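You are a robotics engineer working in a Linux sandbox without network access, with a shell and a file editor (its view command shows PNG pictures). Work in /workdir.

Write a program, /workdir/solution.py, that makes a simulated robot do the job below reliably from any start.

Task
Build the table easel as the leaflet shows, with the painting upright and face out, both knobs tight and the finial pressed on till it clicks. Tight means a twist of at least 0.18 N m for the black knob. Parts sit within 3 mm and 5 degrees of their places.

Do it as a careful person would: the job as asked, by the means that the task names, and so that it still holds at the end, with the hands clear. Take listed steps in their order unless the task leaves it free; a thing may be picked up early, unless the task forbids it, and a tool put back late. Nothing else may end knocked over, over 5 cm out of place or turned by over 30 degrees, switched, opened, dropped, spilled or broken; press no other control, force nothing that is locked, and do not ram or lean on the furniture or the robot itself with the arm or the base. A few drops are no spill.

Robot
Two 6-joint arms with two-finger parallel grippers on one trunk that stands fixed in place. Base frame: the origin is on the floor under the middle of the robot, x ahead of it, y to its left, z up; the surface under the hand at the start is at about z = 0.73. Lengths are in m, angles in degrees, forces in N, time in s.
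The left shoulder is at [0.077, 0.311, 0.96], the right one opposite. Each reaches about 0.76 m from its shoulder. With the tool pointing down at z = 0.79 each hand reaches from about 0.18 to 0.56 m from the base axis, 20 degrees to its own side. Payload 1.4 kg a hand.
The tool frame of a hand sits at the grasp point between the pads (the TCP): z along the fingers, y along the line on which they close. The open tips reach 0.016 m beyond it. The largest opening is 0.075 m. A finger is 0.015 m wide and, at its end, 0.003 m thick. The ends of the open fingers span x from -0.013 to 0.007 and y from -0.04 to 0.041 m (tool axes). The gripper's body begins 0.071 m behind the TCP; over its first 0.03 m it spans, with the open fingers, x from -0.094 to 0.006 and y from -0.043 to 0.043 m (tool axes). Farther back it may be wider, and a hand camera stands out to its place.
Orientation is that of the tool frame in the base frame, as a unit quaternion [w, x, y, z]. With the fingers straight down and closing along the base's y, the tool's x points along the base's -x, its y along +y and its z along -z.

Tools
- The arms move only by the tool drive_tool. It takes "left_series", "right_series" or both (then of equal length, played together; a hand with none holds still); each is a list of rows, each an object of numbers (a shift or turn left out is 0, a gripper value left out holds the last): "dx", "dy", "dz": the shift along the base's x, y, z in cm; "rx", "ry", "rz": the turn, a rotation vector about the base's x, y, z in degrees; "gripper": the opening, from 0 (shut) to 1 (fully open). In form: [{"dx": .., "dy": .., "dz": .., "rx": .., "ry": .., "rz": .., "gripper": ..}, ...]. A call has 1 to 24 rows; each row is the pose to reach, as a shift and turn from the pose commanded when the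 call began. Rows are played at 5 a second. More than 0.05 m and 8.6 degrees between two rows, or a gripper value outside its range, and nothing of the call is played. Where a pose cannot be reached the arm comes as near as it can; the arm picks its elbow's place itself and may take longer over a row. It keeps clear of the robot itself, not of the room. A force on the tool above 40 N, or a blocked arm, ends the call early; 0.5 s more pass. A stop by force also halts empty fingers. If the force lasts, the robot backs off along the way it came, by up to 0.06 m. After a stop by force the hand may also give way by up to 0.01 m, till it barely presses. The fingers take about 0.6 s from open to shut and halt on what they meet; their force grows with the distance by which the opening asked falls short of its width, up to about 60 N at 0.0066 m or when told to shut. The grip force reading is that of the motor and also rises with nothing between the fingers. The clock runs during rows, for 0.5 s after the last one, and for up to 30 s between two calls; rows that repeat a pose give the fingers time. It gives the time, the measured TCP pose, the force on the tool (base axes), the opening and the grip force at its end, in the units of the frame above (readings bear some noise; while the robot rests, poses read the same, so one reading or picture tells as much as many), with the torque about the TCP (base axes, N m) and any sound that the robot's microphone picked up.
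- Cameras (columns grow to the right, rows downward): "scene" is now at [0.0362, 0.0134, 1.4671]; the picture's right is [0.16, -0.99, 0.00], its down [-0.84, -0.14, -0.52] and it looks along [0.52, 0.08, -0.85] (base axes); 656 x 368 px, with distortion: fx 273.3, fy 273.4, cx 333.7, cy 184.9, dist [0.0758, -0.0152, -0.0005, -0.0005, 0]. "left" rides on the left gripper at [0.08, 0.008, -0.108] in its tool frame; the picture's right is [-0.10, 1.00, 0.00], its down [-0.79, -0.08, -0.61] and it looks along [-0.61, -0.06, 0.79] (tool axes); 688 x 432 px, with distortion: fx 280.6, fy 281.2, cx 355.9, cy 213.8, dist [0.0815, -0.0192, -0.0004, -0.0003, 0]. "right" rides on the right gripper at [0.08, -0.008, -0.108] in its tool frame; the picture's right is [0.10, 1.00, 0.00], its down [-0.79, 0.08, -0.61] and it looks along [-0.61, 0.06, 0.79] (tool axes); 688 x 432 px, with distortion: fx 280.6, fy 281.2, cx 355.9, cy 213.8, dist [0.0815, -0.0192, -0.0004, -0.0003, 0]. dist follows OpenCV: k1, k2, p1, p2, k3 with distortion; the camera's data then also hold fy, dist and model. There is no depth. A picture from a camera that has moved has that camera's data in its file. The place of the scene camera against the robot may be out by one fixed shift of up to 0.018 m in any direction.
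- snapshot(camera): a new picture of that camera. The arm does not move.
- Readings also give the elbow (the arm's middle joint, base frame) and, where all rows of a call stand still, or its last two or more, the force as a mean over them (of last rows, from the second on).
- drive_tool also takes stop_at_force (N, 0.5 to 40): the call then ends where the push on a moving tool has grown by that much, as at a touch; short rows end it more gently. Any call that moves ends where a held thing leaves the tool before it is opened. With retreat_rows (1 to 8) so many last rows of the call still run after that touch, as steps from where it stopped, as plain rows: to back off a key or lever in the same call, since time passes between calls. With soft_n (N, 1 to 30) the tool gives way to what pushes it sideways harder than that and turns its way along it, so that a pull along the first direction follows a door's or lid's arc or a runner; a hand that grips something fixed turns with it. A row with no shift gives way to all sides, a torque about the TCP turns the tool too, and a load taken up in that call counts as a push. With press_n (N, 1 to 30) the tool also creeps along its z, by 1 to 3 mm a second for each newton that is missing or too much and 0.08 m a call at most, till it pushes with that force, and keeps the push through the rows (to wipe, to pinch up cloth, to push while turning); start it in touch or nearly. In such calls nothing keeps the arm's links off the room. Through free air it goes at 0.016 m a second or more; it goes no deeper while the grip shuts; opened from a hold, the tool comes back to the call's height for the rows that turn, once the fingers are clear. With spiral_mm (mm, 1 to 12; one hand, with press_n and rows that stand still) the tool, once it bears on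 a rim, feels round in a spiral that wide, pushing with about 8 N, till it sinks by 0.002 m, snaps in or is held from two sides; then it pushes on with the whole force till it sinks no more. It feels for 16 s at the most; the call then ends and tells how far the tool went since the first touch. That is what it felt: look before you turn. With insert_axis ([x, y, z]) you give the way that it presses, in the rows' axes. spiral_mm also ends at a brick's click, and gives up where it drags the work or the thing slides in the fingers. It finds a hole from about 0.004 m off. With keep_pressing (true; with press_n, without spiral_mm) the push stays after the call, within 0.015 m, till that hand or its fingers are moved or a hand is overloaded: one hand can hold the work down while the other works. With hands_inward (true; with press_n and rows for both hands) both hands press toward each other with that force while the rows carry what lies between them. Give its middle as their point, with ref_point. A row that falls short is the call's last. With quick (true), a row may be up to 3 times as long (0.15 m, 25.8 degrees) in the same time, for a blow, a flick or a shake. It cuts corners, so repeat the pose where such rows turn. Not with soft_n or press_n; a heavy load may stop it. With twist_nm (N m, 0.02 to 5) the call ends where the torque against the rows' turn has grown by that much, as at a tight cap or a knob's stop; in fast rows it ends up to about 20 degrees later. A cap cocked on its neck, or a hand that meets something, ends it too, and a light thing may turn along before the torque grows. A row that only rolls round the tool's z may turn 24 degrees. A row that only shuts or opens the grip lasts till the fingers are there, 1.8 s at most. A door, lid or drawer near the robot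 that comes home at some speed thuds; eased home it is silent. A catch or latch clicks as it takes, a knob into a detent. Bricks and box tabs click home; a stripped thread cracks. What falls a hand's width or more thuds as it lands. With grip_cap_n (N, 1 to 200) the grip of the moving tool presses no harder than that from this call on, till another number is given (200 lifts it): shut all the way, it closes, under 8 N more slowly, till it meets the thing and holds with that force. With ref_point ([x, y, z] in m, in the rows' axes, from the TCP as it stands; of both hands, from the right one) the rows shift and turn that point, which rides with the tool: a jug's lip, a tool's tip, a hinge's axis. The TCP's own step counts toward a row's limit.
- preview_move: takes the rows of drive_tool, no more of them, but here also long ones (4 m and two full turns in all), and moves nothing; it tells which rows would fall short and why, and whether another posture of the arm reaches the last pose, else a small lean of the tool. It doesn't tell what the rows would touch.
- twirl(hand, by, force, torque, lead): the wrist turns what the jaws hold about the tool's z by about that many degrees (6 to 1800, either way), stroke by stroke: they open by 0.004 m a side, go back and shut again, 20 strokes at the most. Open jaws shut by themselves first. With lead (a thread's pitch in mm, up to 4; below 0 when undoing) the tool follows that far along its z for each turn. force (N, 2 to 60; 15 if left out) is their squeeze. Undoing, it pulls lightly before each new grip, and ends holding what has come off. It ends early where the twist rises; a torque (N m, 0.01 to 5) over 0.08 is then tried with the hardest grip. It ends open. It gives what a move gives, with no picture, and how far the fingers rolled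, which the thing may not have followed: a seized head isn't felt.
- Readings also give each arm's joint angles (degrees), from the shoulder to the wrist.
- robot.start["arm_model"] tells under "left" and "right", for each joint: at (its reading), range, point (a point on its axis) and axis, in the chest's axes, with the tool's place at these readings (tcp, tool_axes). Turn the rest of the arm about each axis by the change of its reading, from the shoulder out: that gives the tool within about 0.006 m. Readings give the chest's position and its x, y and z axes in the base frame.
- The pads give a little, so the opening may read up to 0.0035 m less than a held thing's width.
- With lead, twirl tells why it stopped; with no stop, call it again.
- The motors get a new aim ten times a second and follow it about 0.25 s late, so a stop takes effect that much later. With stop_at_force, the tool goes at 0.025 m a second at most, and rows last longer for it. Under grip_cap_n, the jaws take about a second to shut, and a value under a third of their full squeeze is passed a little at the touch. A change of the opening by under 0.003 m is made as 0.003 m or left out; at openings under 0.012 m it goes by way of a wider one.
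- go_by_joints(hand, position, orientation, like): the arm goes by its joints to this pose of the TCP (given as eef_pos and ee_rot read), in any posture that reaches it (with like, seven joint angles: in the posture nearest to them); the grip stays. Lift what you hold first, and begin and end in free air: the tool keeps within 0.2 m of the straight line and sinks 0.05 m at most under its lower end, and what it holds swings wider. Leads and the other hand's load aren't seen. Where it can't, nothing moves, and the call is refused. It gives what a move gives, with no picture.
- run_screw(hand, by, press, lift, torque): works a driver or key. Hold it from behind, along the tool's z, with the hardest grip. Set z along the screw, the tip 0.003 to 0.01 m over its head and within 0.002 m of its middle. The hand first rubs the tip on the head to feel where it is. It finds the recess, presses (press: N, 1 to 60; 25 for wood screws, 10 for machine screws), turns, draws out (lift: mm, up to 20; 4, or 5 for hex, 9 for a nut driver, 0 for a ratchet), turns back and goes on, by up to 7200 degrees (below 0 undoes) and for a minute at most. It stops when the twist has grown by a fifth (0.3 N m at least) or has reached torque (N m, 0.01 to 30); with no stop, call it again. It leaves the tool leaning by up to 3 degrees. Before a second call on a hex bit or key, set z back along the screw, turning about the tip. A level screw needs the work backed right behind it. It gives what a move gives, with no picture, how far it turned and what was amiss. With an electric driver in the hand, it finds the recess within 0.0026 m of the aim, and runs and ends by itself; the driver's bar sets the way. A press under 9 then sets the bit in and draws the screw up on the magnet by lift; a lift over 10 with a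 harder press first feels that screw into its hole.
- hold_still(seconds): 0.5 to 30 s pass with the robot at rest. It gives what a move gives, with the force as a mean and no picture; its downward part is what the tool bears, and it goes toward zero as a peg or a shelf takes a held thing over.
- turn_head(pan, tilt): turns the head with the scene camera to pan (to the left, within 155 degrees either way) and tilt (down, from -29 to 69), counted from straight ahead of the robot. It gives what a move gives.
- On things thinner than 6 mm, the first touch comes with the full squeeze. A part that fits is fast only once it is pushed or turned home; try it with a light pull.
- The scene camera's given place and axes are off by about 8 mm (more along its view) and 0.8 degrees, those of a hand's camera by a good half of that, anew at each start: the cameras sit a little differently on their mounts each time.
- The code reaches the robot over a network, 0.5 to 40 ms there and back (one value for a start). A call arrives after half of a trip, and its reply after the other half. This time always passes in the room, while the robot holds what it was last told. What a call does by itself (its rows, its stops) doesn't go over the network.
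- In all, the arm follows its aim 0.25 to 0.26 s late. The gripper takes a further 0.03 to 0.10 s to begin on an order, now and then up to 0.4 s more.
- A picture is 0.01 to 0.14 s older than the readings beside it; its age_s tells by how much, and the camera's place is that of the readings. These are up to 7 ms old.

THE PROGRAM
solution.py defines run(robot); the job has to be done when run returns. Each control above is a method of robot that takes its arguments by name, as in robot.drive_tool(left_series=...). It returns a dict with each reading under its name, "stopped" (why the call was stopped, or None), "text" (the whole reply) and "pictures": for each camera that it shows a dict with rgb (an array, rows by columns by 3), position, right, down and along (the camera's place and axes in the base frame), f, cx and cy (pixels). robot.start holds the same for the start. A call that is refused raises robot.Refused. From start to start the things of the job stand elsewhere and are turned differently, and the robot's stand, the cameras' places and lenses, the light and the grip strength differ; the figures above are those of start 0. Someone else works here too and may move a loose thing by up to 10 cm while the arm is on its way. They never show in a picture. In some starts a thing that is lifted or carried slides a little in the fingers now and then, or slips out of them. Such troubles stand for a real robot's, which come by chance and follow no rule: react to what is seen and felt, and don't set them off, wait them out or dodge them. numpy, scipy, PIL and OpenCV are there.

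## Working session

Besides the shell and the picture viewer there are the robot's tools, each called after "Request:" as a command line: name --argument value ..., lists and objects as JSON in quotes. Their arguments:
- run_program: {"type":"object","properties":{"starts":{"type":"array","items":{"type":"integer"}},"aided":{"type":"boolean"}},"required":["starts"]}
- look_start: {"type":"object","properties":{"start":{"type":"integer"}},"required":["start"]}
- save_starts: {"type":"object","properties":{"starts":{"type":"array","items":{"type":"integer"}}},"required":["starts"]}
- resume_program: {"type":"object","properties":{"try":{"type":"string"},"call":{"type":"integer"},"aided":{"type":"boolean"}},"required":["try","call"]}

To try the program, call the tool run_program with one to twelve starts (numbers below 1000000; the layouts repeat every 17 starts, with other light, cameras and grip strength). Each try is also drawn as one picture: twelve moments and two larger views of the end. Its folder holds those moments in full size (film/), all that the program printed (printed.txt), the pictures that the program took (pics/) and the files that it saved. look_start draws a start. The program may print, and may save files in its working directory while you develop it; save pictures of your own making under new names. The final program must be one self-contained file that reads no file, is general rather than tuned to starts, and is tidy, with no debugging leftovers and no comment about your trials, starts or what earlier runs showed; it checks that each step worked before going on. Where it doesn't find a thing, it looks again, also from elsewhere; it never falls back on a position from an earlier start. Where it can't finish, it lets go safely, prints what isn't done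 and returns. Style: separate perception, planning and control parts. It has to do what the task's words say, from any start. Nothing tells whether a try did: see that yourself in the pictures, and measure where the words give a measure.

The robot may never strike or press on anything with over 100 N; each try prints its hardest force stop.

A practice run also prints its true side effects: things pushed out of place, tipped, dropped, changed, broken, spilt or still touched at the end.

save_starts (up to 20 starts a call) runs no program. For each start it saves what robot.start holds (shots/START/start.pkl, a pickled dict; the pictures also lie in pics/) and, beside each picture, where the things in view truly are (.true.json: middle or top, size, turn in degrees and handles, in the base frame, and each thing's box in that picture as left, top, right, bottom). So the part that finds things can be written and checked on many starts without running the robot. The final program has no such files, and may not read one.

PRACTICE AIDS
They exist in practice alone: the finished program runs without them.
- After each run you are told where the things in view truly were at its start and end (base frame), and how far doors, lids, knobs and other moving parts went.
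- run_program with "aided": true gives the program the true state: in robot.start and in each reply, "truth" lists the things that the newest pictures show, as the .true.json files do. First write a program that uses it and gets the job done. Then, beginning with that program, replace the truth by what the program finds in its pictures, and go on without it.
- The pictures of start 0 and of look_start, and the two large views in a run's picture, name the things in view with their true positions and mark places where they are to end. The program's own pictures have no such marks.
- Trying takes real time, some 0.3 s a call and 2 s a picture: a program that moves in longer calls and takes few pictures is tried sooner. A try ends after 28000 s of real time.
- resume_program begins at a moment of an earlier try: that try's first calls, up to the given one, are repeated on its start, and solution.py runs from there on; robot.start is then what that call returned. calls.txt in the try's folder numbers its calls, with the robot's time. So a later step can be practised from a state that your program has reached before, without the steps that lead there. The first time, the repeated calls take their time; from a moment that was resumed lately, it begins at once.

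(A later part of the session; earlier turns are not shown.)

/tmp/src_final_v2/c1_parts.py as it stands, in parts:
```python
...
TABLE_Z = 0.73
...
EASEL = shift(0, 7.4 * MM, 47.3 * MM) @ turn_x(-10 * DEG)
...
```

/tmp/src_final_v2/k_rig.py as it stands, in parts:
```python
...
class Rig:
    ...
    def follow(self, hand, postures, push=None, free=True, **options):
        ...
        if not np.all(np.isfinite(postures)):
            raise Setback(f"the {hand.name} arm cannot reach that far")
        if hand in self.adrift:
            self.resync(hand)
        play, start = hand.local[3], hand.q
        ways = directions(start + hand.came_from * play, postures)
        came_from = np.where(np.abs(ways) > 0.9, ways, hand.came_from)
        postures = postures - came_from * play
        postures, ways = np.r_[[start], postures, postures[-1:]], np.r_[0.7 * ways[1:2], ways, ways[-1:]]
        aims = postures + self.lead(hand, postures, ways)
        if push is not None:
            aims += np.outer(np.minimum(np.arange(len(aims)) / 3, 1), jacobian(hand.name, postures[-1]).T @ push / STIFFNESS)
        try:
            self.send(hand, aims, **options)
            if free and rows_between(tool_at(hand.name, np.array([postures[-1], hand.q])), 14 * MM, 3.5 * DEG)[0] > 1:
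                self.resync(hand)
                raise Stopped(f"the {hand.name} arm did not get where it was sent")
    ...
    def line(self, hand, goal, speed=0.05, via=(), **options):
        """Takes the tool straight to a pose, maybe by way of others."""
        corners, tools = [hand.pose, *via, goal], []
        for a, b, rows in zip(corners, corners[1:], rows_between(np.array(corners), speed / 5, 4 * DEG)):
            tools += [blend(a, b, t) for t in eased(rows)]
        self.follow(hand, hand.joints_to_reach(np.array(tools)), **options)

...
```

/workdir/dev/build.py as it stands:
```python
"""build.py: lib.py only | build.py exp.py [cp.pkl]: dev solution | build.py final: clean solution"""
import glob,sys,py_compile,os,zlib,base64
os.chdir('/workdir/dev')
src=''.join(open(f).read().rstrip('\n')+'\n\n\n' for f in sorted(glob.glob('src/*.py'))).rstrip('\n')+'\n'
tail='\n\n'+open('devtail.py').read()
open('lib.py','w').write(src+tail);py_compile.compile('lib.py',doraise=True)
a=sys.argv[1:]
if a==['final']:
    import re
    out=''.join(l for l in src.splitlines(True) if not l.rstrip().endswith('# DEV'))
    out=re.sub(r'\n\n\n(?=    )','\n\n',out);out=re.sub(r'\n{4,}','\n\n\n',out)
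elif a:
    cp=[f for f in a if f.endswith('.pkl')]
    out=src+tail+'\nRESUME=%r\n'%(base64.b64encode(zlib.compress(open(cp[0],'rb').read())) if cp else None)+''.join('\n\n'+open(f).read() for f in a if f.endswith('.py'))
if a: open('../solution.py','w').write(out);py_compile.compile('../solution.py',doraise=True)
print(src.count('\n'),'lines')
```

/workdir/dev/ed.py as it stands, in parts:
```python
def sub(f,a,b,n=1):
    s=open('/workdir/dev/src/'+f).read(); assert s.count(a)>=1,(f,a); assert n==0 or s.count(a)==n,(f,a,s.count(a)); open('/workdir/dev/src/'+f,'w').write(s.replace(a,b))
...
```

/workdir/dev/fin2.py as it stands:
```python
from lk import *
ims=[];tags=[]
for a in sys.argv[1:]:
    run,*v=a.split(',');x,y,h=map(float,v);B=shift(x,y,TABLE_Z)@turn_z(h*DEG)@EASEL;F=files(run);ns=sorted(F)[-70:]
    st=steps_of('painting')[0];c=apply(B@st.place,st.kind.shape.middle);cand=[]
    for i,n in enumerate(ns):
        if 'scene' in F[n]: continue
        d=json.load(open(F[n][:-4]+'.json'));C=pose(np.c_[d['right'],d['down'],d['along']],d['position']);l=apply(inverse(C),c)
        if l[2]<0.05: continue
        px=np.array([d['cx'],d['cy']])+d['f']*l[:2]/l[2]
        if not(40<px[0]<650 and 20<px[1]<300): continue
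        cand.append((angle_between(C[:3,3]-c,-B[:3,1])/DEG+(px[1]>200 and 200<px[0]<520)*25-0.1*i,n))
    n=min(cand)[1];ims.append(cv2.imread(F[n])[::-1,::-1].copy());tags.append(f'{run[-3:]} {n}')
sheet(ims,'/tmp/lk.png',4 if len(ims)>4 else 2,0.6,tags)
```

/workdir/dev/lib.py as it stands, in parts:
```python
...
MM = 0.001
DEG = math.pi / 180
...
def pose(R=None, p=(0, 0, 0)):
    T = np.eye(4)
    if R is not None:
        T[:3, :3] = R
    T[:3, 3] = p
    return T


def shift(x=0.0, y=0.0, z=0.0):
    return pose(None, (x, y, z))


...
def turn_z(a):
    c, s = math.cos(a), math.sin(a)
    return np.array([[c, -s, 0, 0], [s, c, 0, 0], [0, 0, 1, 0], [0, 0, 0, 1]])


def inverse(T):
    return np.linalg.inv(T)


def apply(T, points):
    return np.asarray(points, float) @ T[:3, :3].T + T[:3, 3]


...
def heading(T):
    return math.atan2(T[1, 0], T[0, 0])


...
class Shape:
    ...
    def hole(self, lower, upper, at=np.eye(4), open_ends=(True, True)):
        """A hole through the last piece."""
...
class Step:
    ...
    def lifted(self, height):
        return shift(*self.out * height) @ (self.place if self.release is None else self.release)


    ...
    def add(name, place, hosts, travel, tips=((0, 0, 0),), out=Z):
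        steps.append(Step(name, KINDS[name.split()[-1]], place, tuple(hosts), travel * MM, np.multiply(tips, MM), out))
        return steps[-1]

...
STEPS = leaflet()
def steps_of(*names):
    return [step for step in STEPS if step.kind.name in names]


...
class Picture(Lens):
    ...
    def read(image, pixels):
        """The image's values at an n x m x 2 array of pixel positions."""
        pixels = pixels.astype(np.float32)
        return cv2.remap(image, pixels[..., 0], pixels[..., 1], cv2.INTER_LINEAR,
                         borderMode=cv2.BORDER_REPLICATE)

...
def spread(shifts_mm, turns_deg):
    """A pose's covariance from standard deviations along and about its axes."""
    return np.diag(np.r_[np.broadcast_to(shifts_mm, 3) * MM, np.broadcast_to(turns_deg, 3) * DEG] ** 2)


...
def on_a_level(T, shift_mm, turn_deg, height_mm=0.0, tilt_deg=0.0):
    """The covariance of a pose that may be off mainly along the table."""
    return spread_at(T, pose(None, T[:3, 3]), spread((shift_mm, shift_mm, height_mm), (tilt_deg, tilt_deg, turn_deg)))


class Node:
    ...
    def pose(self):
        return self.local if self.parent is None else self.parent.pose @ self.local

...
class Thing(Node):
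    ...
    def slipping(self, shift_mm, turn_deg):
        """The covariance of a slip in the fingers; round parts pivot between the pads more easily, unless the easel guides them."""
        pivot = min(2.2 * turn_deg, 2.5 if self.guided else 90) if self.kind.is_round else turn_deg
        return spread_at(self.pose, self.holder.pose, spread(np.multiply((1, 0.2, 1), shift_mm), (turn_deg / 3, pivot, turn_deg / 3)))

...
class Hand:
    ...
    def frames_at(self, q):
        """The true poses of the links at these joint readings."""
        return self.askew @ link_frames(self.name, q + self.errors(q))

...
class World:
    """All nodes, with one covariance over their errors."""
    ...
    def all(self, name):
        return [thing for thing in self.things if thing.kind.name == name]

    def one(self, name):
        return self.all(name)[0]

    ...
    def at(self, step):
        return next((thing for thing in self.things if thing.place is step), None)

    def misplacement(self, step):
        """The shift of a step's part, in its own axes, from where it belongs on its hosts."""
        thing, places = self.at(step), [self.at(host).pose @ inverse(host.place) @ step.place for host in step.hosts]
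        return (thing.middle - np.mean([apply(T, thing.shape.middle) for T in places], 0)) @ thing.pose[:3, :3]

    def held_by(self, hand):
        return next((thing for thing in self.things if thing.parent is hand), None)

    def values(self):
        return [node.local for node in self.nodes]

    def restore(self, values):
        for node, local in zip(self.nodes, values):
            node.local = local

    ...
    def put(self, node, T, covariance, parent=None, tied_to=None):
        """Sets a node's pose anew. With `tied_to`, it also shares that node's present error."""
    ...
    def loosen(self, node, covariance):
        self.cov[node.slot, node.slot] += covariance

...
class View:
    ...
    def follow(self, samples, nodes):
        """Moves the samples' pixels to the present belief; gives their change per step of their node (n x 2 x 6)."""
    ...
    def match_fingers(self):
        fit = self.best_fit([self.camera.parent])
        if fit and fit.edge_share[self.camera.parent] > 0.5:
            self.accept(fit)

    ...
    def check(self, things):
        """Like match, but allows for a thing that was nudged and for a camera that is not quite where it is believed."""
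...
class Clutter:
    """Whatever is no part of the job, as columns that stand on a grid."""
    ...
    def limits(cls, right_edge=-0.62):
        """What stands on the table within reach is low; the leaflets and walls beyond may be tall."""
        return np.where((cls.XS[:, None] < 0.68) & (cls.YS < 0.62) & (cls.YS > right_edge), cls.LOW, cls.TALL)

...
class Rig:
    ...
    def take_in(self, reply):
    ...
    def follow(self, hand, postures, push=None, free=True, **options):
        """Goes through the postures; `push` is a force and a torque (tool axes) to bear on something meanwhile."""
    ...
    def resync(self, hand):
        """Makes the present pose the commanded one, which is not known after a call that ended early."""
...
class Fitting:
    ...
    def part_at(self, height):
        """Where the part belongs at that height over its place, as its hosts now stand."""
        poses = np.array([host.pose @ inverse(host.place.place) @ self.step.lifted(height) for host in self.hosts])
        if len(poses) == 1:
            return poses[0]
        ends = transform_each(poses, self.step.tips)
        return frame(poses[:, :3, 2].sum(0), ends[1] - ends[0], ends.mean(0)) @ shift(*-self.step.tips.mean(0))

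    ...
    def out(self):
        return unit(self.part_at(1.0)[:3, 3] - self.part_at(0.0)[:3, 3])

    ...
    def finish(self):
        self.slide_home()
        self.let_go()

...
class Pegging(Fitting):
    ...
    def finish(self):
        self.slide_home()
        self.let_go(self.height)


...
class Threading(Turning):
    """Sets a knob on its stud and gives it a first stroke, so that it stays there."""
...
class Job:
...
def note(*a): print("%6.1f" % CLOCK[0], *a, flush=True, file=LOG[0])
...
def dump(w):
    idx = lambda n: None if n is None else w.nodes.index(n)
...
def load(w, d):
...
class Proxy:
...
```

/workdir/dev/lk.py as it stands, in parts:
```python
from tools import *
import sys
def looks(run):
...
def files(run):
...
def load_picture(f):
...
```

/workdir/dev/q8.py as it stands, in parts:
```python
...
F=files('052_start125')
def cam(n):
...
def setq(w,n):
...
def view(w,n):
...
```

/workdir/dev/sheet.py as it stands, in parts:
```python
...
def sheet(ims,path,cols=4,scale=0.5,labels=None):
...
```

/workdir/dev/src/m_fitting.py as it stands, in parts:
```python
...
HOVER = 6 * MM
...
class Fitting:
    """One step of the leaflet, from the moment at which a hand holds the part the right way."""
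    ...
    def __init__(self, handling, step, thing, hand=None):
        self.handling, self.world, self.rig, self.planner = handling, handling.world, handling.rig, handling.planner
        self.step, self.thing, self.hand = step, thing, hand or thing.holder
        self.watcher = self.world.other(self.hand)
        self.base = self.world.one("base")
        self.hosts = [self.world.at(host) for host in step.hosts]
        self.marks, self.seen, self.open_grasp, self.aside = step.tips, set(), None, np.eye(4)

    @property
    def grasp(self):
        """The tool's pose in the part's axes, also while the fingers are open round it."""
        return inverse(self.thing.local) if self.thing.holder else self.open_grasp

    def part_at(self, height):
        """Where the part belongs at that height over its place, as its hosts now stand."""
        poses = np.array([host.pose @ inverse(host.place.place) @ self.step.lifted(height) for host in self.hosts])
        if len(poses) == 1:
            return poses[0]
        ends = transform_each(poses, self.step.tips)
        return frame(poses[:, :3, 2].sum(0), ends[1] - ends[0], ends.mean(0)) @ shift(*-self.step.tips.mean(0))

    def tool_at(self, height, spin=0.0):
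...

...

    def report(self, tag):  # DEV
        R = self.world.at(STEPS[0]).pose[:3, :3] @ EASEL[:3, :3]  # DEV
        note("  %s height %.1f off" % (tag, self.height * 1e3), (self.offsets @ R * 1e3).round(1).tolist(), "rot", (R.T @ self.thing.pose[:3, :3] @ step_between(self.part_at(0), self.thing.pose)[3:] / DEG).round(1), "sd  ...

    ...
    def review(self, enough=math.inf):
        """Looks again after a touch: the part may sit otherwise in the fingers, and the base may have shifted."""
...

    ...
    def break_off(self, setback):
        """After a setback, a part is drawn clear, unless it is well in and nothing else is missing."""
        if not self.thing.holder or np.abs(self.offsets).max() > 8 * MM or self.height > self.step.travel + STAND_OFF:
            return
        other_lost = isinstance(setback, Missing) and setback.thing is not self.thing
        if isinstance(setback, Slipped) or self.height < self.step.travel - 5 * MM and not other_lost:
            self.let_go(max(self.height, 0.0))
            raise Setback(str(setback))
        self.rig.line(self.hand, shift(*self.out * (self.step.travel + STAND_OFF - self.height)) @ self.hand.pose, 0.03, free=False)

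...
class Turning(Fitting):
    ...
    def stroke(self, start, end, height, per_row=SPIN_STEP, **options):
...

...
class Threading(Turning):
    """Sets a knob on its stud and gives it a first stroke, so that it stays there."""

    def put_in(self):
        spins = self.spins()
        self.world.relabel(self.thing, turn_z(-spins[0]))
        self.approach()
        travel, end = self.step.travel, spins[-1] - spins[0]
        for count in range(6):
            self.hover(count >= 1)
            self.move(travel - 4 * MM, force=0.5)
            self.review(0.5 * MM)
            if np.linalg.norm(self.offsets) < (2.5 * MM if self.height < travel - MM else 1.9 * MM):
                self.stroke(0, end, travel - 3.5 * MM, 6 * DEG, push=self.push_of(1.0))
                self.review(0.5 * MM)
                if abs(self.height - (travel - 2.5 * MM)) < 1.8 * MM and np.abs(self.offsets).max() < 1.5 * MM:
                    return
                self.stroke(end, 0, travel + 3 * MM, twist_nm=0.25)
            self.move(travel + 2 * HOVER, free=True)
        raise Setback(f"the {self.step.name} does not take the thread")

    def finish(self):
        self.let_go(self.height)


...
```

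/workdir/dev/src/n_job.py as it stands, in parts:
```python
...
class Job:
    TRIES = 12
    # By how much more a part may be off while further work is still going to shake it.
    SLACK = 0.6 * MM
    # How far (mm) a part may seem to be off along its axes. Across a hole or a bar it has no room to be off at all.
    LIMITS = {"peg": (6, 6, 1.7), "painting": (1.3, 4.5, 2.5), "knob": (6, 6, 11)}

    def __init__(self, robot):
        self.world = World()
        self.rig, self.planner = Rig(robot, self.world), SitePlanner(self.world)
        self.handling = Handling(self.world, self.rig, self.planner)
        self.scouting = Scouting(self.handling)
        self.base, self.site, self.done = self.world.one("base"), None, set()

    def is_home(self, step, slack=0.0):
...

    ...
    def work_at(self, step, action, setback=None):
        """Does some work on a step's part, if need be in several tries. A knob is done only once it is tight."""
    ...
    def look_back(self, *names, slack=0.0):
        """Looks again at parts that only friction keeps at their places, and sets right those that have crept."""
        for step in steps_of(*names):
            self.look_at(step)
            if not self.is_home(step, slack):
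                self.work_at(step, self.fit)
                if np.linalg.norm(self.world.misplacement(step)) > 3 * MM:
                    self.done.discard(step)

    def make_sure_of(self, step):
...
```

```bash
cd /workdir/dev; cat > q9.py <<'E'
from q8 import *
ims=[];tags=[];tip=np.array([0.456,0.0,0.995])
for n in (694,696,699,700,703,705,708,711,715,716,718,720,725,729,732,735):
    d=json.load(open(F[n][:-4]+'.json'));l=apply(inverse(cam(n)),tip);px=np.array([d['cx'],d['cy']])+d['f']*l[:2]/l[2]
    z=-380/(281*0.12/np.linalg.norm(l));M=np.array([[z,0,190-z*px[0]],[0,z,190-z*px[1]]])
    im=cv2.warpAffine(cv2.imread(F[n]),M,(380,380),flags=cv2.INTER_CUBIC);ims.append((255*(im/255)**0.7).astype(np.uint8));tags.append(n)
sheet(ims,'/tmp/lk.png',4,1.0,tags)
E
python q9.py; cd /workdir; python - <<'E'
import glob,re
for f in sorted(glob.glob('runs/03[3-9]*/log.txt')+glob.glob('runs/04*/log.txt')):
    L=open(f).read().split('\n');on=False;out=[];last=''
    for l in L:
        if 'CHECKPOINT' in l: on='holding' in l and 'knob' in l; out.append('|') if on else None
        if not on: continue
        m=re.search(r'(seen|move to [-\d.]+:) height ([-\d.]+) off \[\[(.*?), [-\d.]+\]\].* sd ([\d.]+)',l)
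        if m: last='h%s(%s)sd%s'%(m[2],m[3].replace(' ',''),m[4])
        m=re.search(r'stroke (-?\d+)',l)
        if m: out.append(last+' S'+m[1])
        if ' placed ' in l: out.append(last+' OK');on=False
        if 'SETBACK' in l: out.append(l[15:]);on=False
    if out: print(f[5:17],' '.join(out)[:420])
E
```

```text
033_start57/ | h6.1(0.2,-0.4)sd0.35 S-135 h5.7(-0.2,-0.1)sd0.37 OK | h6.6(0.1,-1.2)sd0.43 S-149 h6.3(0.2,-0.3)sd0.47 OK
033_start60/ | h8.4(1.3,0.8)sd0.72 S-179 h6.1(0.4,-0.4)sd0.53 OK | h6.6(-0.5,0.9)sd0.56 S-187 h5.7(-0.4,-0.6)sd0.58 OK
034_start76/ | h6.5(0.1,0.0)sd0.40 S-127 h6.1(-0.3,-0.1)sd0.31 OK | h5.9(0.6,0.0)sd0.42 S-157 h5.8(-0.4,-0.2)sd0.39 OK
034_start80/ | h5.9(-0.2,-0.1)sd0.41 S-127 h6.2(-0.1,0.2)sd0.57 OK | h8.2(-0.8,0.3)sd0.32 S-164 h8.7(-1.2,-2.4)sd0.39 S164 h8.3(-0.4,0.4)sd0.32 S-164 h6.5(-0.1,-0.1)sd0.46 OK
035_start75/ | h8.5(-0.3,1.5)sd0.31 S-82 h6.5(0.2,-0.1)sd0.38 OK | h7.1(0.9,0.1)sd0.32 S-127 h6.4(-0.8,-0.3)sd0.44 OK
035_start82/ | h8.1(0.2,1.3)sd0.41 S-179 h6.2(0.4,0.9)sd0.45 OK | h6.6(0.1,0.2)sd0.51 S-187 h6.4(-0.0,-0.3)sd0.49 OK
035_start83/ | h9.4(1.7,0.1)sd0.49 S-90 h6.4(0.2,0.6)sd0.41 OK | h6.1(0.4,-0.5)sd0.32 S-142 h5.6(-1.0,0.5)sd0.33 OK
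038_start84/ | h6.5(0.0,0.5)sd0.37 S-97 h6.2(-0.1,-0.1)sd0.32 OK | h6.2(-0.0,-0.3)sd0.41 S-142 h5.7(-0.9,0.8)sd0.40 OK
038_start85/ | h7.0(0.5,-0.2)sd0.59 S-105 h6.4(0.3,-0.1)sd0.58 OK | h8.6(1.0,0.4)sd0.40 S-142 h8.7(-4.3,-0.1)sd0.39 S142 h6.6(0.3,0.1)sd0.57 S-142 h6.4(-1.2,-0.2)sd0.49 OK
038_start86/ | h6.1(-0.0,-0.2)sd0.35 S-179 h5.7(0.3,-0.2)sd0.31 OK | h6.6(0.8,1.8)sd0.55 S-187 h5.3(0.9,1.0)sd0.49 OK
038_start87/ | h6.1(-0.3,-0.5)sd0.50 S-164 h5.5(0.1,1.0)sd0.49 OK | h6.4(-0.1,0.6)sd0.50 S-187 h6.1(-0.2,-0.0)sd0.59 OK
039_start95/ | h8.1(0.6,0.3)sd0.46 S-82 h8.5(1.5,-6.3)sd0.63 S82 h9.7(-1.7,0.2)sd0.57 S-82 h8.9(-2.0,-2.8)sd0.43 S82 h7.0(0.6,0.7)sd0.45 S-82 h6.7(-0.2,-0.0)sd0.41 OK | h6.4(-0.2,-0.6)sd0.40 S-157 h5.8(-0.7,0.3)sd0.40 OK
040_start88/ | h6.8(0.6,-0.3)sd0.42 S-104 h6.2(-0.7,-2.9)sd0.38 S104 h6.7(0.2,-0.2)sd0.47 S-104 h6.4(0.2,0.0)sd0.48 OK | h6.4(-0.1,-0.1)sd0.40 S-142 h6.4(-0.3,0.1)sd0.40 OK
040_start89/ | h8.4(1.3,-0.9)sd0.43 S-127 h6.2(-0.6,-0.5)sd0.36 OK | h8.1(0.3,-0.0)sd0.45 S-164 h6.0(-0.5,-0.7)sd0.35 OK
040_start90/ | h8.9(-1.2,0.5)sd0.44 S-112 h6.5(-0.0,0.0)sd0.46 OK | h8.0(0.5,0.5)sd0.33 S-164 h8.1(-4.6,-4.0)sd0.40 S164 h5.8(0.5,0.1)sd0.33 S-164 h5.5(-0.9,-0.0)sd0.39 OK
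040_start91/ | h8.2(0.3,1.1)sd0.30 S-135 h9.0(-6.1,-2.5)sd0.57 S135 h6.3(0.1,-0.3)sd0.54 S-135 h5.8(0.2,0.6)sd0.44 OK | h6.0(-0.2,-0.7)sd0.36 S-149 h6.0(0.1,0.1)sd0.47 OK
041_start96/ | h8.8(-0.9,-0.9)sd0.64 S-149 h6.5(-0.6,0.4)sd0.48 OK | h6.0(0.8,2.2)sd0.56 S-157 h5.9(-1.1,1.2)sd0.54 OK
041_start97/ | h6.1(0.2,0.3)sd0.45 S-127 h5.6(-0.5,-0.5)sd0.50 OK | h8.8(-0.6,0.4)sd0.41 S-150 h6.5(-0.8,0.3)sd0.36 OK
041_start98/ | h8.4(1.6,0.8)sd0.39 S-127 h8.3(-3.7,-0.9)sd0.30 S127 h6.1(0.5,-1.0)sd0.58 S-127 h6.0(0.1,0.0)sd0.52 OK | h8.3(0.1,0.3)sd0.38 S-157 h8.8(-4.3,-3.1)sd0.30 S157 h6.4(0.3,-0.6)sd0.35 S-157 h6.4(0.0,-0.0)sd0.39 OK
041_start99/ | the left knob does not take the thread | the left knob does not take the thread | h8.2(-1.0,-0.2)sd0.58 S-104 the right arm did not get where it was sent | h6.4(0.1,0.2)sd0.38 S-164 h6.2(-0.5,-0.6)sd0.38 OK
042_start100 | h8.5(-1.7,0.4)sd0.34 S-105 h6.3(0.2,-0.4)sd0.44 OK | h8.4(-0.9,0.9)sd2.02 S-149 h5.8(-0.7,0.5)sd0.46 OK
042_start101 | h6.8(0.1,0.2)sd0.61 S-104 h6.3(0.6,0.0)sd0.63 OK | h8.0(1.2,1.0)sd0.45 S-142 h6.3(0.1,-0.4)sd0.44 OK
042_start114 | h6.7(-0.1,0.1)sd0.45 S-142 h5.8(1.0,-0.1)sd0.48 OK | h7.9(-0.6,0.5)sd0.40 S-187 h5.3(0.7,-0.1)sd0.35 OK
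042_start115 | h6.2(0.5,-0.5)sd0.43 S-157 h5.6(0.1,0.5)sd0.42 OK | h8.8(-0.0,1.8)sd0.39 S-187 h6.0(-0.1,0.8)sd0.38 OK
```

View /tmp/lk.png

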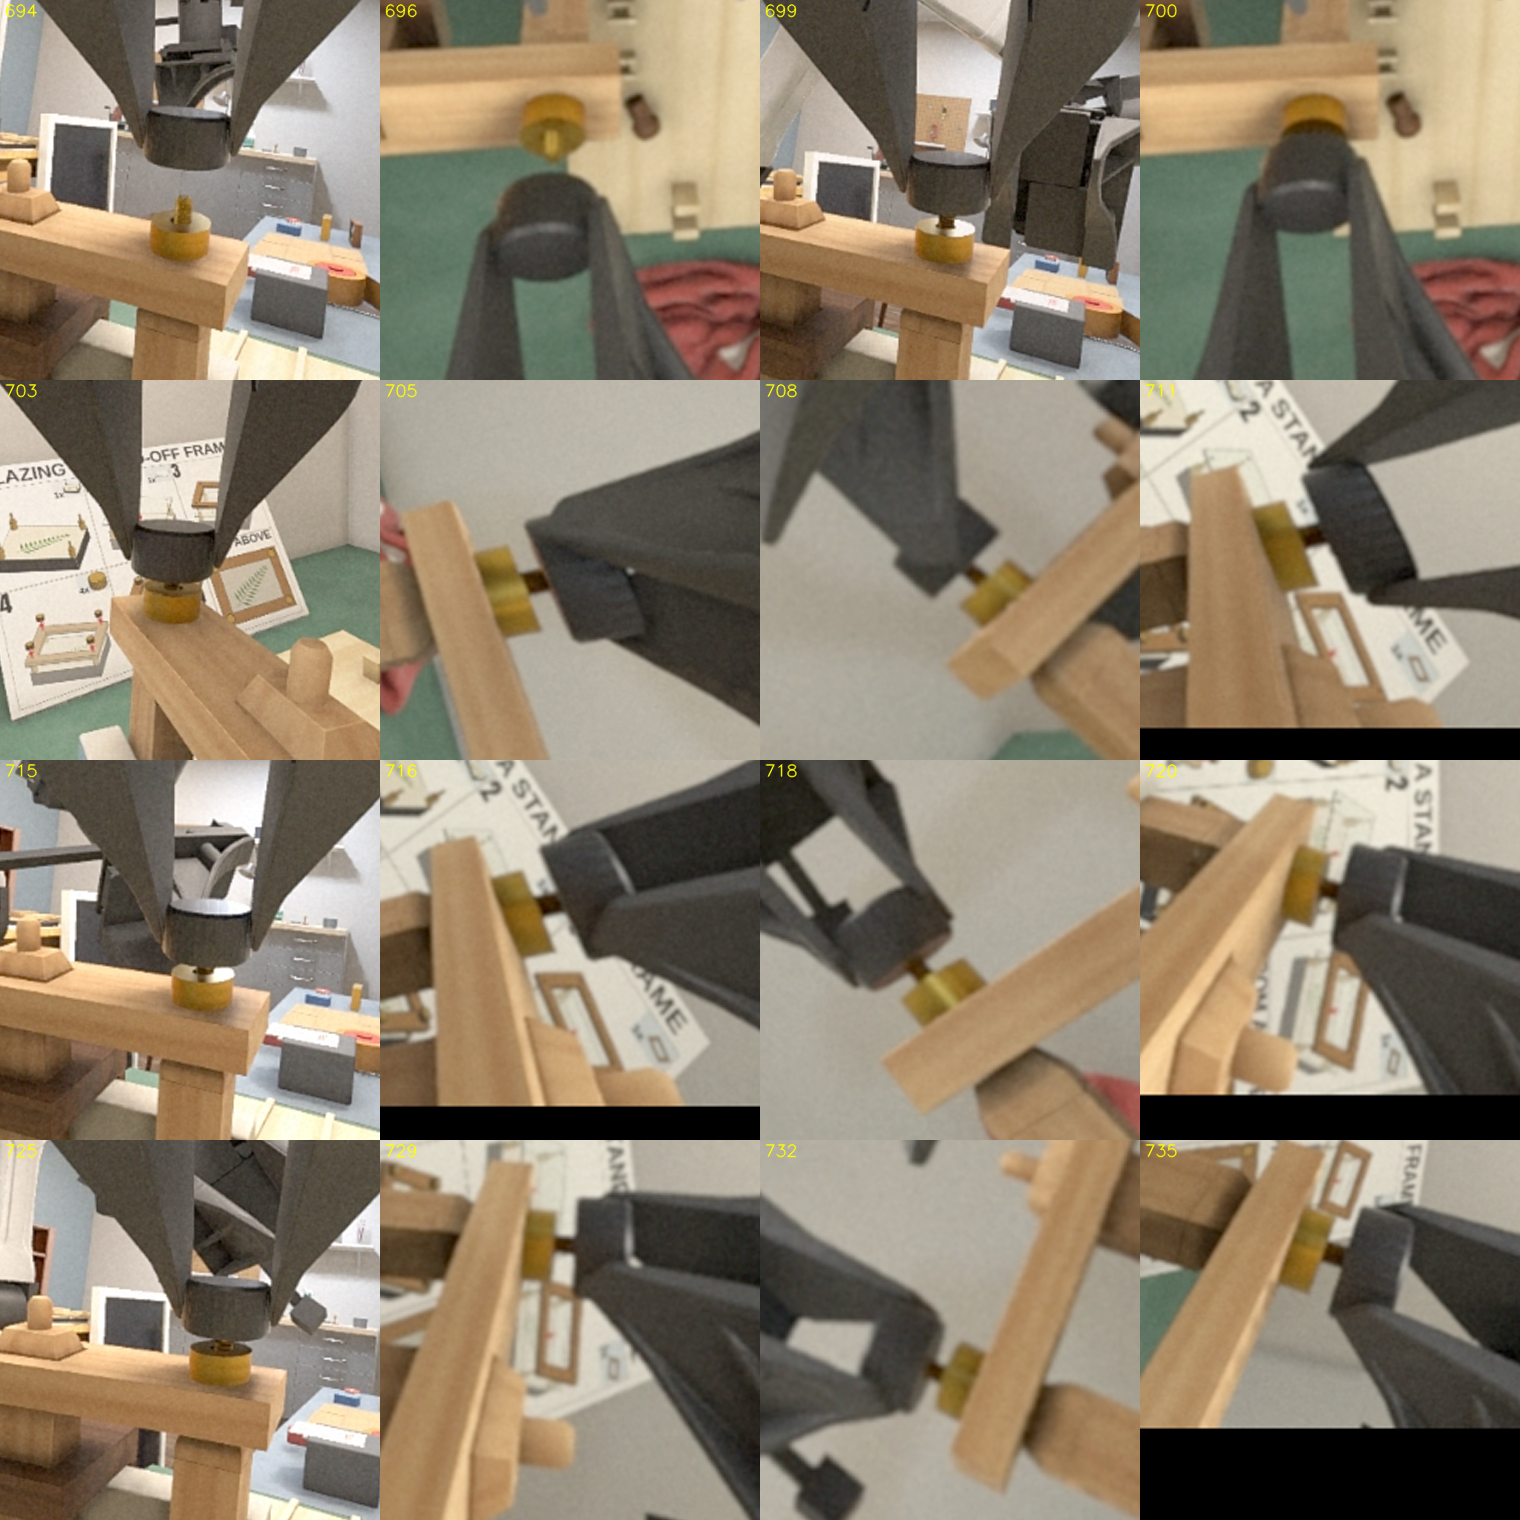

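```bash
cd /workdir/dev; cp -r src /tmp/src_final_v3; cat > e1.py <<'E'
from ed import *
sub('k_rig.py','np.r_[0.7 * ways[1:2], ways, ways[-1:]]','np.r_[0.7 * ways[:2][-1:], ways, ways[-1:]]')
sub('m_fitting.py','''    def report(self, tag):  # DEV
''','''    @property
    def is_well_in(self):
        return self.height < self.step.travel - 5 * MM

    def report(self, tag):  # DEV
''')
sub('m_fitting.py','''or self.height < self.step.travel - 5 * MM and not other_lost:''','''or self.is_well_in and not other_lost:''')
sub('m_fitting.py','''so that it stays there."""

    def put_in(self):
''','''so that it stays there."""

    @property
    def is_well_in(self):
        """A knob only gets this low with the stud in its hole."""
        return abs(self.height - (self.step.travel - 2.5 * MM)) < 1.8 * MM and np.abs(self.offsets).max() < 3.5 * MM

    def holds_a_pull(self, spin):
        """Pulls lightly at the knob, and eases off again if the thread holds it."""
        posture = self.hand.q
        self.rig.line(self.hand, self.tool_at(self.step.travel + 1.5 * HOVER, spin), 0.015, free=False)
        self.review()
        self.report("pulled")  # DEV
        if self.height > self.step.travel + 2.5 * MM:
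            return False
        self.rig.line(self.hand, self.hand.frames_at(posture)[6], 0.015, free=False)
        self.review()
        return True

    def put_in(self):
''')
sub('m_fitting.py','''                if abs(self.height - (travel - 2.5 * MM)) < 1.8 * MM and np.abs(self.offsets).max() < 1.5 * MM:
                    return
                self.stroke(end, 0, travel + 3 * MM, twist_nm=0.25)
''','''                if self.is_well_in or self.holds_a_pull(end):
                    return
                self.stroke(end, 0, travel + HOVER, twist_nm=0.25)
''')
sub('n_job.py','''            if not self.is_home(step, slack):
                self.work_at(step, self.fit)
                if np.linalg.norm(self.world.misplacement(step)) > 3 * MM:
                    self.done.discard(step)
''','''            if self.is_home(step, slack):
                self.done.add(step)
                continue
            self.work_at(step, self.fit)
            if np.linalg.norm(self.world.misplacement(step)) > 3 * MM:
                self.done.discard(step)
''')
E
python e1.py; python build.py; cat > q10.py <<'E'
from q8 import *
B=inverse(shift(0.342,0.052,TABLE_Z)@turn_z(172*DEG)@EASEL);print('124 pegs',apply(B,np.array([[0.275,0.051,0.799],[0.405,0.032,0.799]]))*1e3)
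w=World();R=setq(w,694);L=setq(w,696);R.opening=0.024;L.opening=0.034
base=w.one('base');B=shift(0.39,0.05,TABLE_Z)@turn_z(175*DEG);w.put(base,B,on_a_level(B,3,1));base.place=STEPS[0]
for s,t in zip(STEPS[1:12],[w.one('mast')]+w.all('upright')+w.all('peg')+[w.one(n) for n in('ledge','painting','holder','rail')]+w.all('collar')): w.put(t,B@EASEL@s.place,spread(0.5,0.3),base,base);t.place=s
E=[t for t in w.things if t.known];K=w.all('knob')[0];st=steps_of('knob')[0]
best=None;d0=dump(w) if False else None
for hd in (168,174,180,186):
    vals,cov=w.values(),w.cov.copy()
    B=turn_z(hd*DEG);k=(B@EASEL@st.place)[:3,3];B=shift(0.457-k[0],0.0-k[1],TABLE_Z)@B;w.put(base,B,on_a_level(B,8,3))
    v=view(w,696);r=v.check(E);v=view(w,694);r2=v.check(E);s=sum(r.values())+sum(r2.values());print(hd,s,base.pose[:2,3]*1e3,heading(base.pose)/DEG)
    if best is None or s>best[0]: best=(s,w.values(),w.cov.copy())
    w.restore(vals);w.cov=cov
w.restore(best[1]);w.cov=best[2]
class H: world=w;rig=None;planner=None
for n in (699,700,703,705,708,711):
    v=view(w,n)
    if n==699:
        v.match_fingers();v.check(E);w.put(K,w.at(st.hosts[0]).pose@inverse(st.hosts[0].place)@st.lifted(7*MM),spread(1.5,2),R,R);K.width=0.026;R.load=K.kind.mass;v=view(w,n)
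    if n==703: w.loosen(K,K.slipping(0.45,0.7));w.loosen(base,on_a_level(base.pose,0.3,0.2))
    r=v.check(E+[K]);f=Fitting(H,st,K);print(n,[(t.kind.name[:3],round(float(m),2)) for t,m in r.items()],'h %.1f'%(f.height/MM),f.offsets/MM)
d=dump(w)
for k,v in d['hands'].items(): d['hands'][k]=v[:4]+({},)
pickle.dump(d,open('/tmp/w125.pkl','wb'))
E
time python q10.py; grep -n "def make_knob" -A8 src/c1_parts.py
```

```text
4203 lines
124 pegs [[ 66.21  -0.9   21.88]
 [-65.17  -0.19  22.  ]]
168 13.914633199769648 [397.19  58.31] 178.223230029185
174 14.69846046732831 [395.1   56.51] 178.5587778742062
180 14.670953366628327 [393.13  54.83] 178.83618556345863
186 14.713266105971904 [391.14  53.16] 179.11073583211032
699 [('rai', 0.88), ('mas', 0.74), ('hol', 0.71), ('upr', 0.76), ('pai', 0.82), ('col', 0.84), ('upr', 0.93), ('kno', 0.81), ('col', 0.79)] h 8.2 [[-0.64 -0.15 -0.03]]
700 [('rai', 0.91), ('pai', 0.87), ('hol', 0.84), ('mas', 0.74), ('led', 0.81), ('kno', 0.75), ('col', 0.79), ('upr', 0.84), ('col', 0.76), ('upr', 0.68), ('bas', 0.73)] h 8.0 [[-0.49  0.31  0.05]]
703 [('mas', 0.6), ('rai', 0.56), ('col', 0.69), ('pai', 0.87), ('kno', 0.9), ('upr', 0.0)] h 6.3 [[11.5 -9.7 -1.6]]
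705 [('pai', 0.85), ('rai', 0.68), ('upr', 0.63), ('kno', 0.79), ('col', 0.87), ('led', 0.9), ('bas', 0.92)] h 5.9 [[ 0.68 -4.33 -0.75]]
708 [('pai', 0.79), ('hol', 0.79), ('rai', 0.81), ('mas', 0.73), ('upr', 0.77), ('upr', 0.73), ('col', 0.74), ('kno', 0.83), ('col', 0.92)] h 6.2 [[-0.12 -1.41 -0.25]]
711 [('hol', 0.77), ('rai', 0.7), ('pai', 0.67), ('led', 0.64), ('bas', 0.91), ('kno', 0.73), ('upr', 0.63), ('mas', 0.68), ('col', 0.81)] h 6.9 [[-3.75 -0.92 -0.13]]
155:def make_knob():
156-    shape = Shape().lathe([(0, 25.7), (1, 27.7), (14.5, 27.7), (15.5, 25.7)], colour="black").bore(6, 0, 10, open_ends=(True, False))
157-    return Kind("knob", shape, rests=[np.eye(4), turn_x(math.pi), turn_x(90 * DEG)],
158-                is_round=True, grips=[((0, 0, 8), X, 28, 0), ((0, 0, 8), Z, 16, 1.0)], mass=0.01, steady=2)
159-
160-
161-def make_finial():
162-    shape = Shape().lathe([(0, 18), (11.6, 18), (13.9, 13.9)], colour="walnut", ends=(1, 0))
163-    shape.lathe([(13.9, 13.9), (22, 23.4), (27.2, 23.4), (30.6, 19.7), (36.8, 4.3)], colour="walnut", ends=(0, 1))
real	0m4.044s
user	0m7.645s
sys	0m0.164s
```

```bash
cd /workdir/dev; cat > r8.py <<'E'
def run(robot):
    try:
        job=Job(Proxy(robot));w,rig,sc=job.world,job.rig,job.scouting
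        lenses={k:h.lens for k,h in w.hands.items()}
        load(w,pickle.loads(zlib.decompress(base64.b64decode(RESUME))));rig.robot.count=714
        for k,h in w.hands.items(): h.lens=lenses[k]
        rig.take_in(rig.robot.hold_still(seconds=0.5))
        L,R=w.hands['left'],w.hands['right'];K=w.held_by(R);st=steps_of('knob')[0];K.width=0.028
        for h in (L,R): rig.resync(h)
        w.clutter=Clutter(np.where(Clutter.limits()>0.2,Clutter.limits(),0.05))
        f=Threading(job.handling,st,K);f.review()
        def truth(): note('TRUTH',[(t['name'].split()[-1],t['centre']) for t in rig.robot.truth if t['name'].split()[-1] in('knob','base','rail','collar')])
        truth();spin=heading(inverse(f.part_at(0))@K.pose);note('spin',spin/DEG,'well in',f.is_well_in)
        note('HOLDS',f.holds_a_pull(spin));truth()
        f.finish();truth()
        rig.follow(R,R.q[None],free=False);note('single row ok')
    except Exception: traceback.print_exc(file=__import__('sys').stdout)
E
python build.py r8.py /tmp/w125.pkl; A="052_start124,0.342,0.052,172 052_start126,0.312,0.075,171 052_start127,0.406,0.088,-171"; python fin2.py $A; cp /tmp/lk.png /tmp/lk_a.png; python fin.py $A; cp /tmp/lk.png /tmp/lk_b.png
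```

```text
4203 lines
```

Request:
resume_program --try "052_start125" --call 711 --aided true

```text
start 125: the program ran to its end; ended at 1337 s after 22 calls; force stops 0; side effects: none; picture: runs/053_start125/film.png
truly, at the start (base frame, m): easel base middle [0.554, 0.102, 0.756], turned 2.0 degrees; easel upright middle [0.449, 0.248, 0.752], turned -91.0 degrees; stop peg middle [0.483, -0.109, 0.749], turned -90.0 degrees; brass collar middle [0.426, -0.156, 0.734], turned 117.0 degrees; easel upright middle [0.449, 0.302, 0.752], turned -91.0 degrees; stop peg middle [0.483, -0.159, 0.749], turned -90.0 degrees; brass collar middle [0.468, -0.269, 0.74], turned 82.0 degrees; easel mast middle [0.451, 0.358, 0.752], turned -91.0 degrees; easel ledge middle [0.447, 0.496, 0.754], turned -1.0 degrees; top rail middle [0.446, 0.421, 0.751], turned -1.0 degrees; landscape painting middle [0.583, -0.309, 0.791], turned 180.0 degrees; canvas holder middle [0.68, -0.139, 0.746], turned 90.0 degrees; black knob middle [0.466, -0.34, 0.744], turned 161.0 degrees; black knob middle [0.629, -0.22, 0.744], turned 46.0 degrees; walnut finial middle [0.502, -0.207, 0.747], turned 116.0 degrees; red team shirt middle [0.566, -0.489, 0.765], its own corners (two of the hem, then the upper outer ends) [[0.486, -0.483, 0.732], [0.565, -0.463, 0.731], [0.584, -0.587, 0.731], [0.506, -0.416, 0.733]], the middle of its top edge [0.658, -0.541, 0.732], 18% lying open
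truly, at the end (base frame, m): easel base middle [0.39, 0.058, 0.756], turned 179.0 degrees; easel upright middle [0.324, 0.035, 0.869], turned 179.0 degrees; brass collar middle [0.324, 0.014, 0.979], turned 148.0 degrees; easel upright middle [0.456, 0.033, 0.869], turned 179.0 degrees; brass collar middle [0.456, 0.012, 0.98], turned 170.0 degrees; easel mast middle [0.39, 0.033, 0.87], turned 179.0 degrees; easel ledge middle [0.391, 0.052, 0.815], turned 179.0 degrees; top rail middle [0.39, 0.015, 0.968], turned -1.0 degrees; landscape painting middle [0.39, 0.05, 0.874], turned 179.0 degrees; canvas holder middle [0.391, 0.03, 0.93], turned 179.0 degrees; black knob middle [0.466, -0.34, 0.744], turned 161.0 degrees; black knob middle [0.456, 0.01, 0.997], turned 0.0 degrees; walnut finial middle [0.499, -0.208, 0.747], turned -178.0 degrees; fittings board middle [0.584, -0.209, 0.745], turned -90.0 degrees; ribbed parts board middle [0.446, 0.376, 0.737], turned -91.0 degrees
```

```bash
cd /workdir; cut -c1-260 runs/053_start125/log.txt
```

```text
1313.7   TRUE #715 [0.39, 0.058] 179.0 ('painting', [-1, -16, 95]) ('peg', [-66, 2, 21]) ('peg', [66, -1, 22])
1315.2   look right #718 6 bad: ['upright'] [('knob', 0.77, '[0.0 -1.8 1.7|5.2 2.4 -0.3]'), ('upright', 0.0, '[0.1 0.4 0.3|0.1 0.0 -0.0]')]
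1315.2   look left #719 9 bad: [] [('knob', 0.74, '[1.0 -1.9 -3.0|-3.1 -2.0 1.6]'), ('upright', 0.64, '[0.5 1.0 -0.8|-0.2 -0.6 0.2]')]
1315.2   seen height 7.2 off [[2.8, 0.2, 0.1]] rot [   1.1   -1.1 -132.8] sd 3.87 F [-1.7, -1.5, -2.2] base [392.  58.] 179
1315.2 TRUTH [('base', [0.39, 0.058, 0.756]), ('collar', [0.324, 0.014, 0.98]), ('collar', [0.456, 0.011, 0.979]), ('rail', [0.39, 0.014, 0.968]), ('knob', [0.466, -0.34, 0.744]), ('knob', [0.457, 0.009, 0.997])]
1315.2 spin -132.78876782490403 well in True
1319.0   look right #721 6 bad: [] [('knob', 0.77, '[-1.2 -1.5 0.5|1.5 1.3 1.7]'), ('upright', 0.67, '[-11.5 6.7 0.4|0.3 -0.2 1.6]')]
1319.0   look left #722 9 bad: [] [('knob', 0.79, '[1.1 3.2 -1.7|-1.3 -0.4 -0.7]'), ('upright', 0.64, '[4.7 -4.2 -1.0|0.2 -0.2 0.5]')]
1319.0   seen height 7.1 off [[8.4, -4.4, 0.2]] rot [   3.8   -0.8 -134.1] sd 2.25 F [-9.0, -9.2, -8.2] base [395.  57.] -179
1319.0   pulled height 7.1 off [[8.4, -4.4, 0.2]] rot [   3.8   -0.8 -134.1] sd 2.25 F [-9.0, -9.2, -8.2] base [395.  57.] -179
1322.3   look right #724 7 bad: ['holder'] [('knob', 0.87, '[0.4 -3.6 -0.6|-0.0 -0.7 -1.0]'), ('upright', 0.78, '[0.5 2.2 1.0|-0.4 -0.0 -0.1]')]
1322.3   look left #725 9 bad: [] [('knob', 0.85, '[-1.1 2.6 1.4|-1.3 0.7 -0.1]'), ('upright', 0.62, '[1.0 -0.2 -0.3|-0.2 0.5 -0.8]')]
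1322.3   seen height 7.5 off [[6.5, -3.5, 0.1]] rot [   1.2   -0.8 -134.2] sd 4.06 F [10.5, 11.0, 7.6] base [395.  56.] -179
1322.3 HOLDS True
1322.3 TRUTH [('base', [0.39, 0.058, 0.756]), ('collar', [0.324, 0.014, 0.979]), ('collar', [0.456, 0.012, 0.98]), ('rail', [0.39, 0.015, 0.968]), ('knob', [0.466, -0.34, 0.744]), ('knob', [0.456, 0.01, 0.997])]
1326.9   look right #728 8 bad: [] [('knob', 0.9, '[1.4 1.3 -3.6|-0.0 -0.1 -0.0]')]
1326.9   look left #729 9 bad: [] [('knob', 0.81, '[2.8 -1.9 2.1|0.1 -0.3 -0.2]')]
1326.9   outlook 2.87 -> 0.55
1335.5   look left #732 9 bad: [] [('knob', 0.91, '[5.0 -1.4 -0.9|0.4 0.2 -0.9]'), ('upright', 0.76, '[4.7 0.1 0.1|0.8 1.2 -1.2]')]
1335.5   seen height 7.0 off [[0.3, -0.2, -0.0]] rot [-0.2 -0.9  0.1] sd 0.47 F [-6.0, -10.6, -6.7] base [392.  57.] -180
1335.5   placed [-0.2 1.5 6.2|-0.5 -0.5 -0.7] [ 0.25 -0.16  6.95]
1335.5 TRUTH [('base', [0.39, 0.058, 0.756]), ('collar', [0.324, 0.014, 0.979]), ('collar', [0.456, 0.012, 0.98]), ('rail', [0.39, 0.015, 0.968]), ('knob', [0.466, -0.34, 0.744]), ('knob', [0.456, 0.01, 0.997])]
1337.0 single row ok
```

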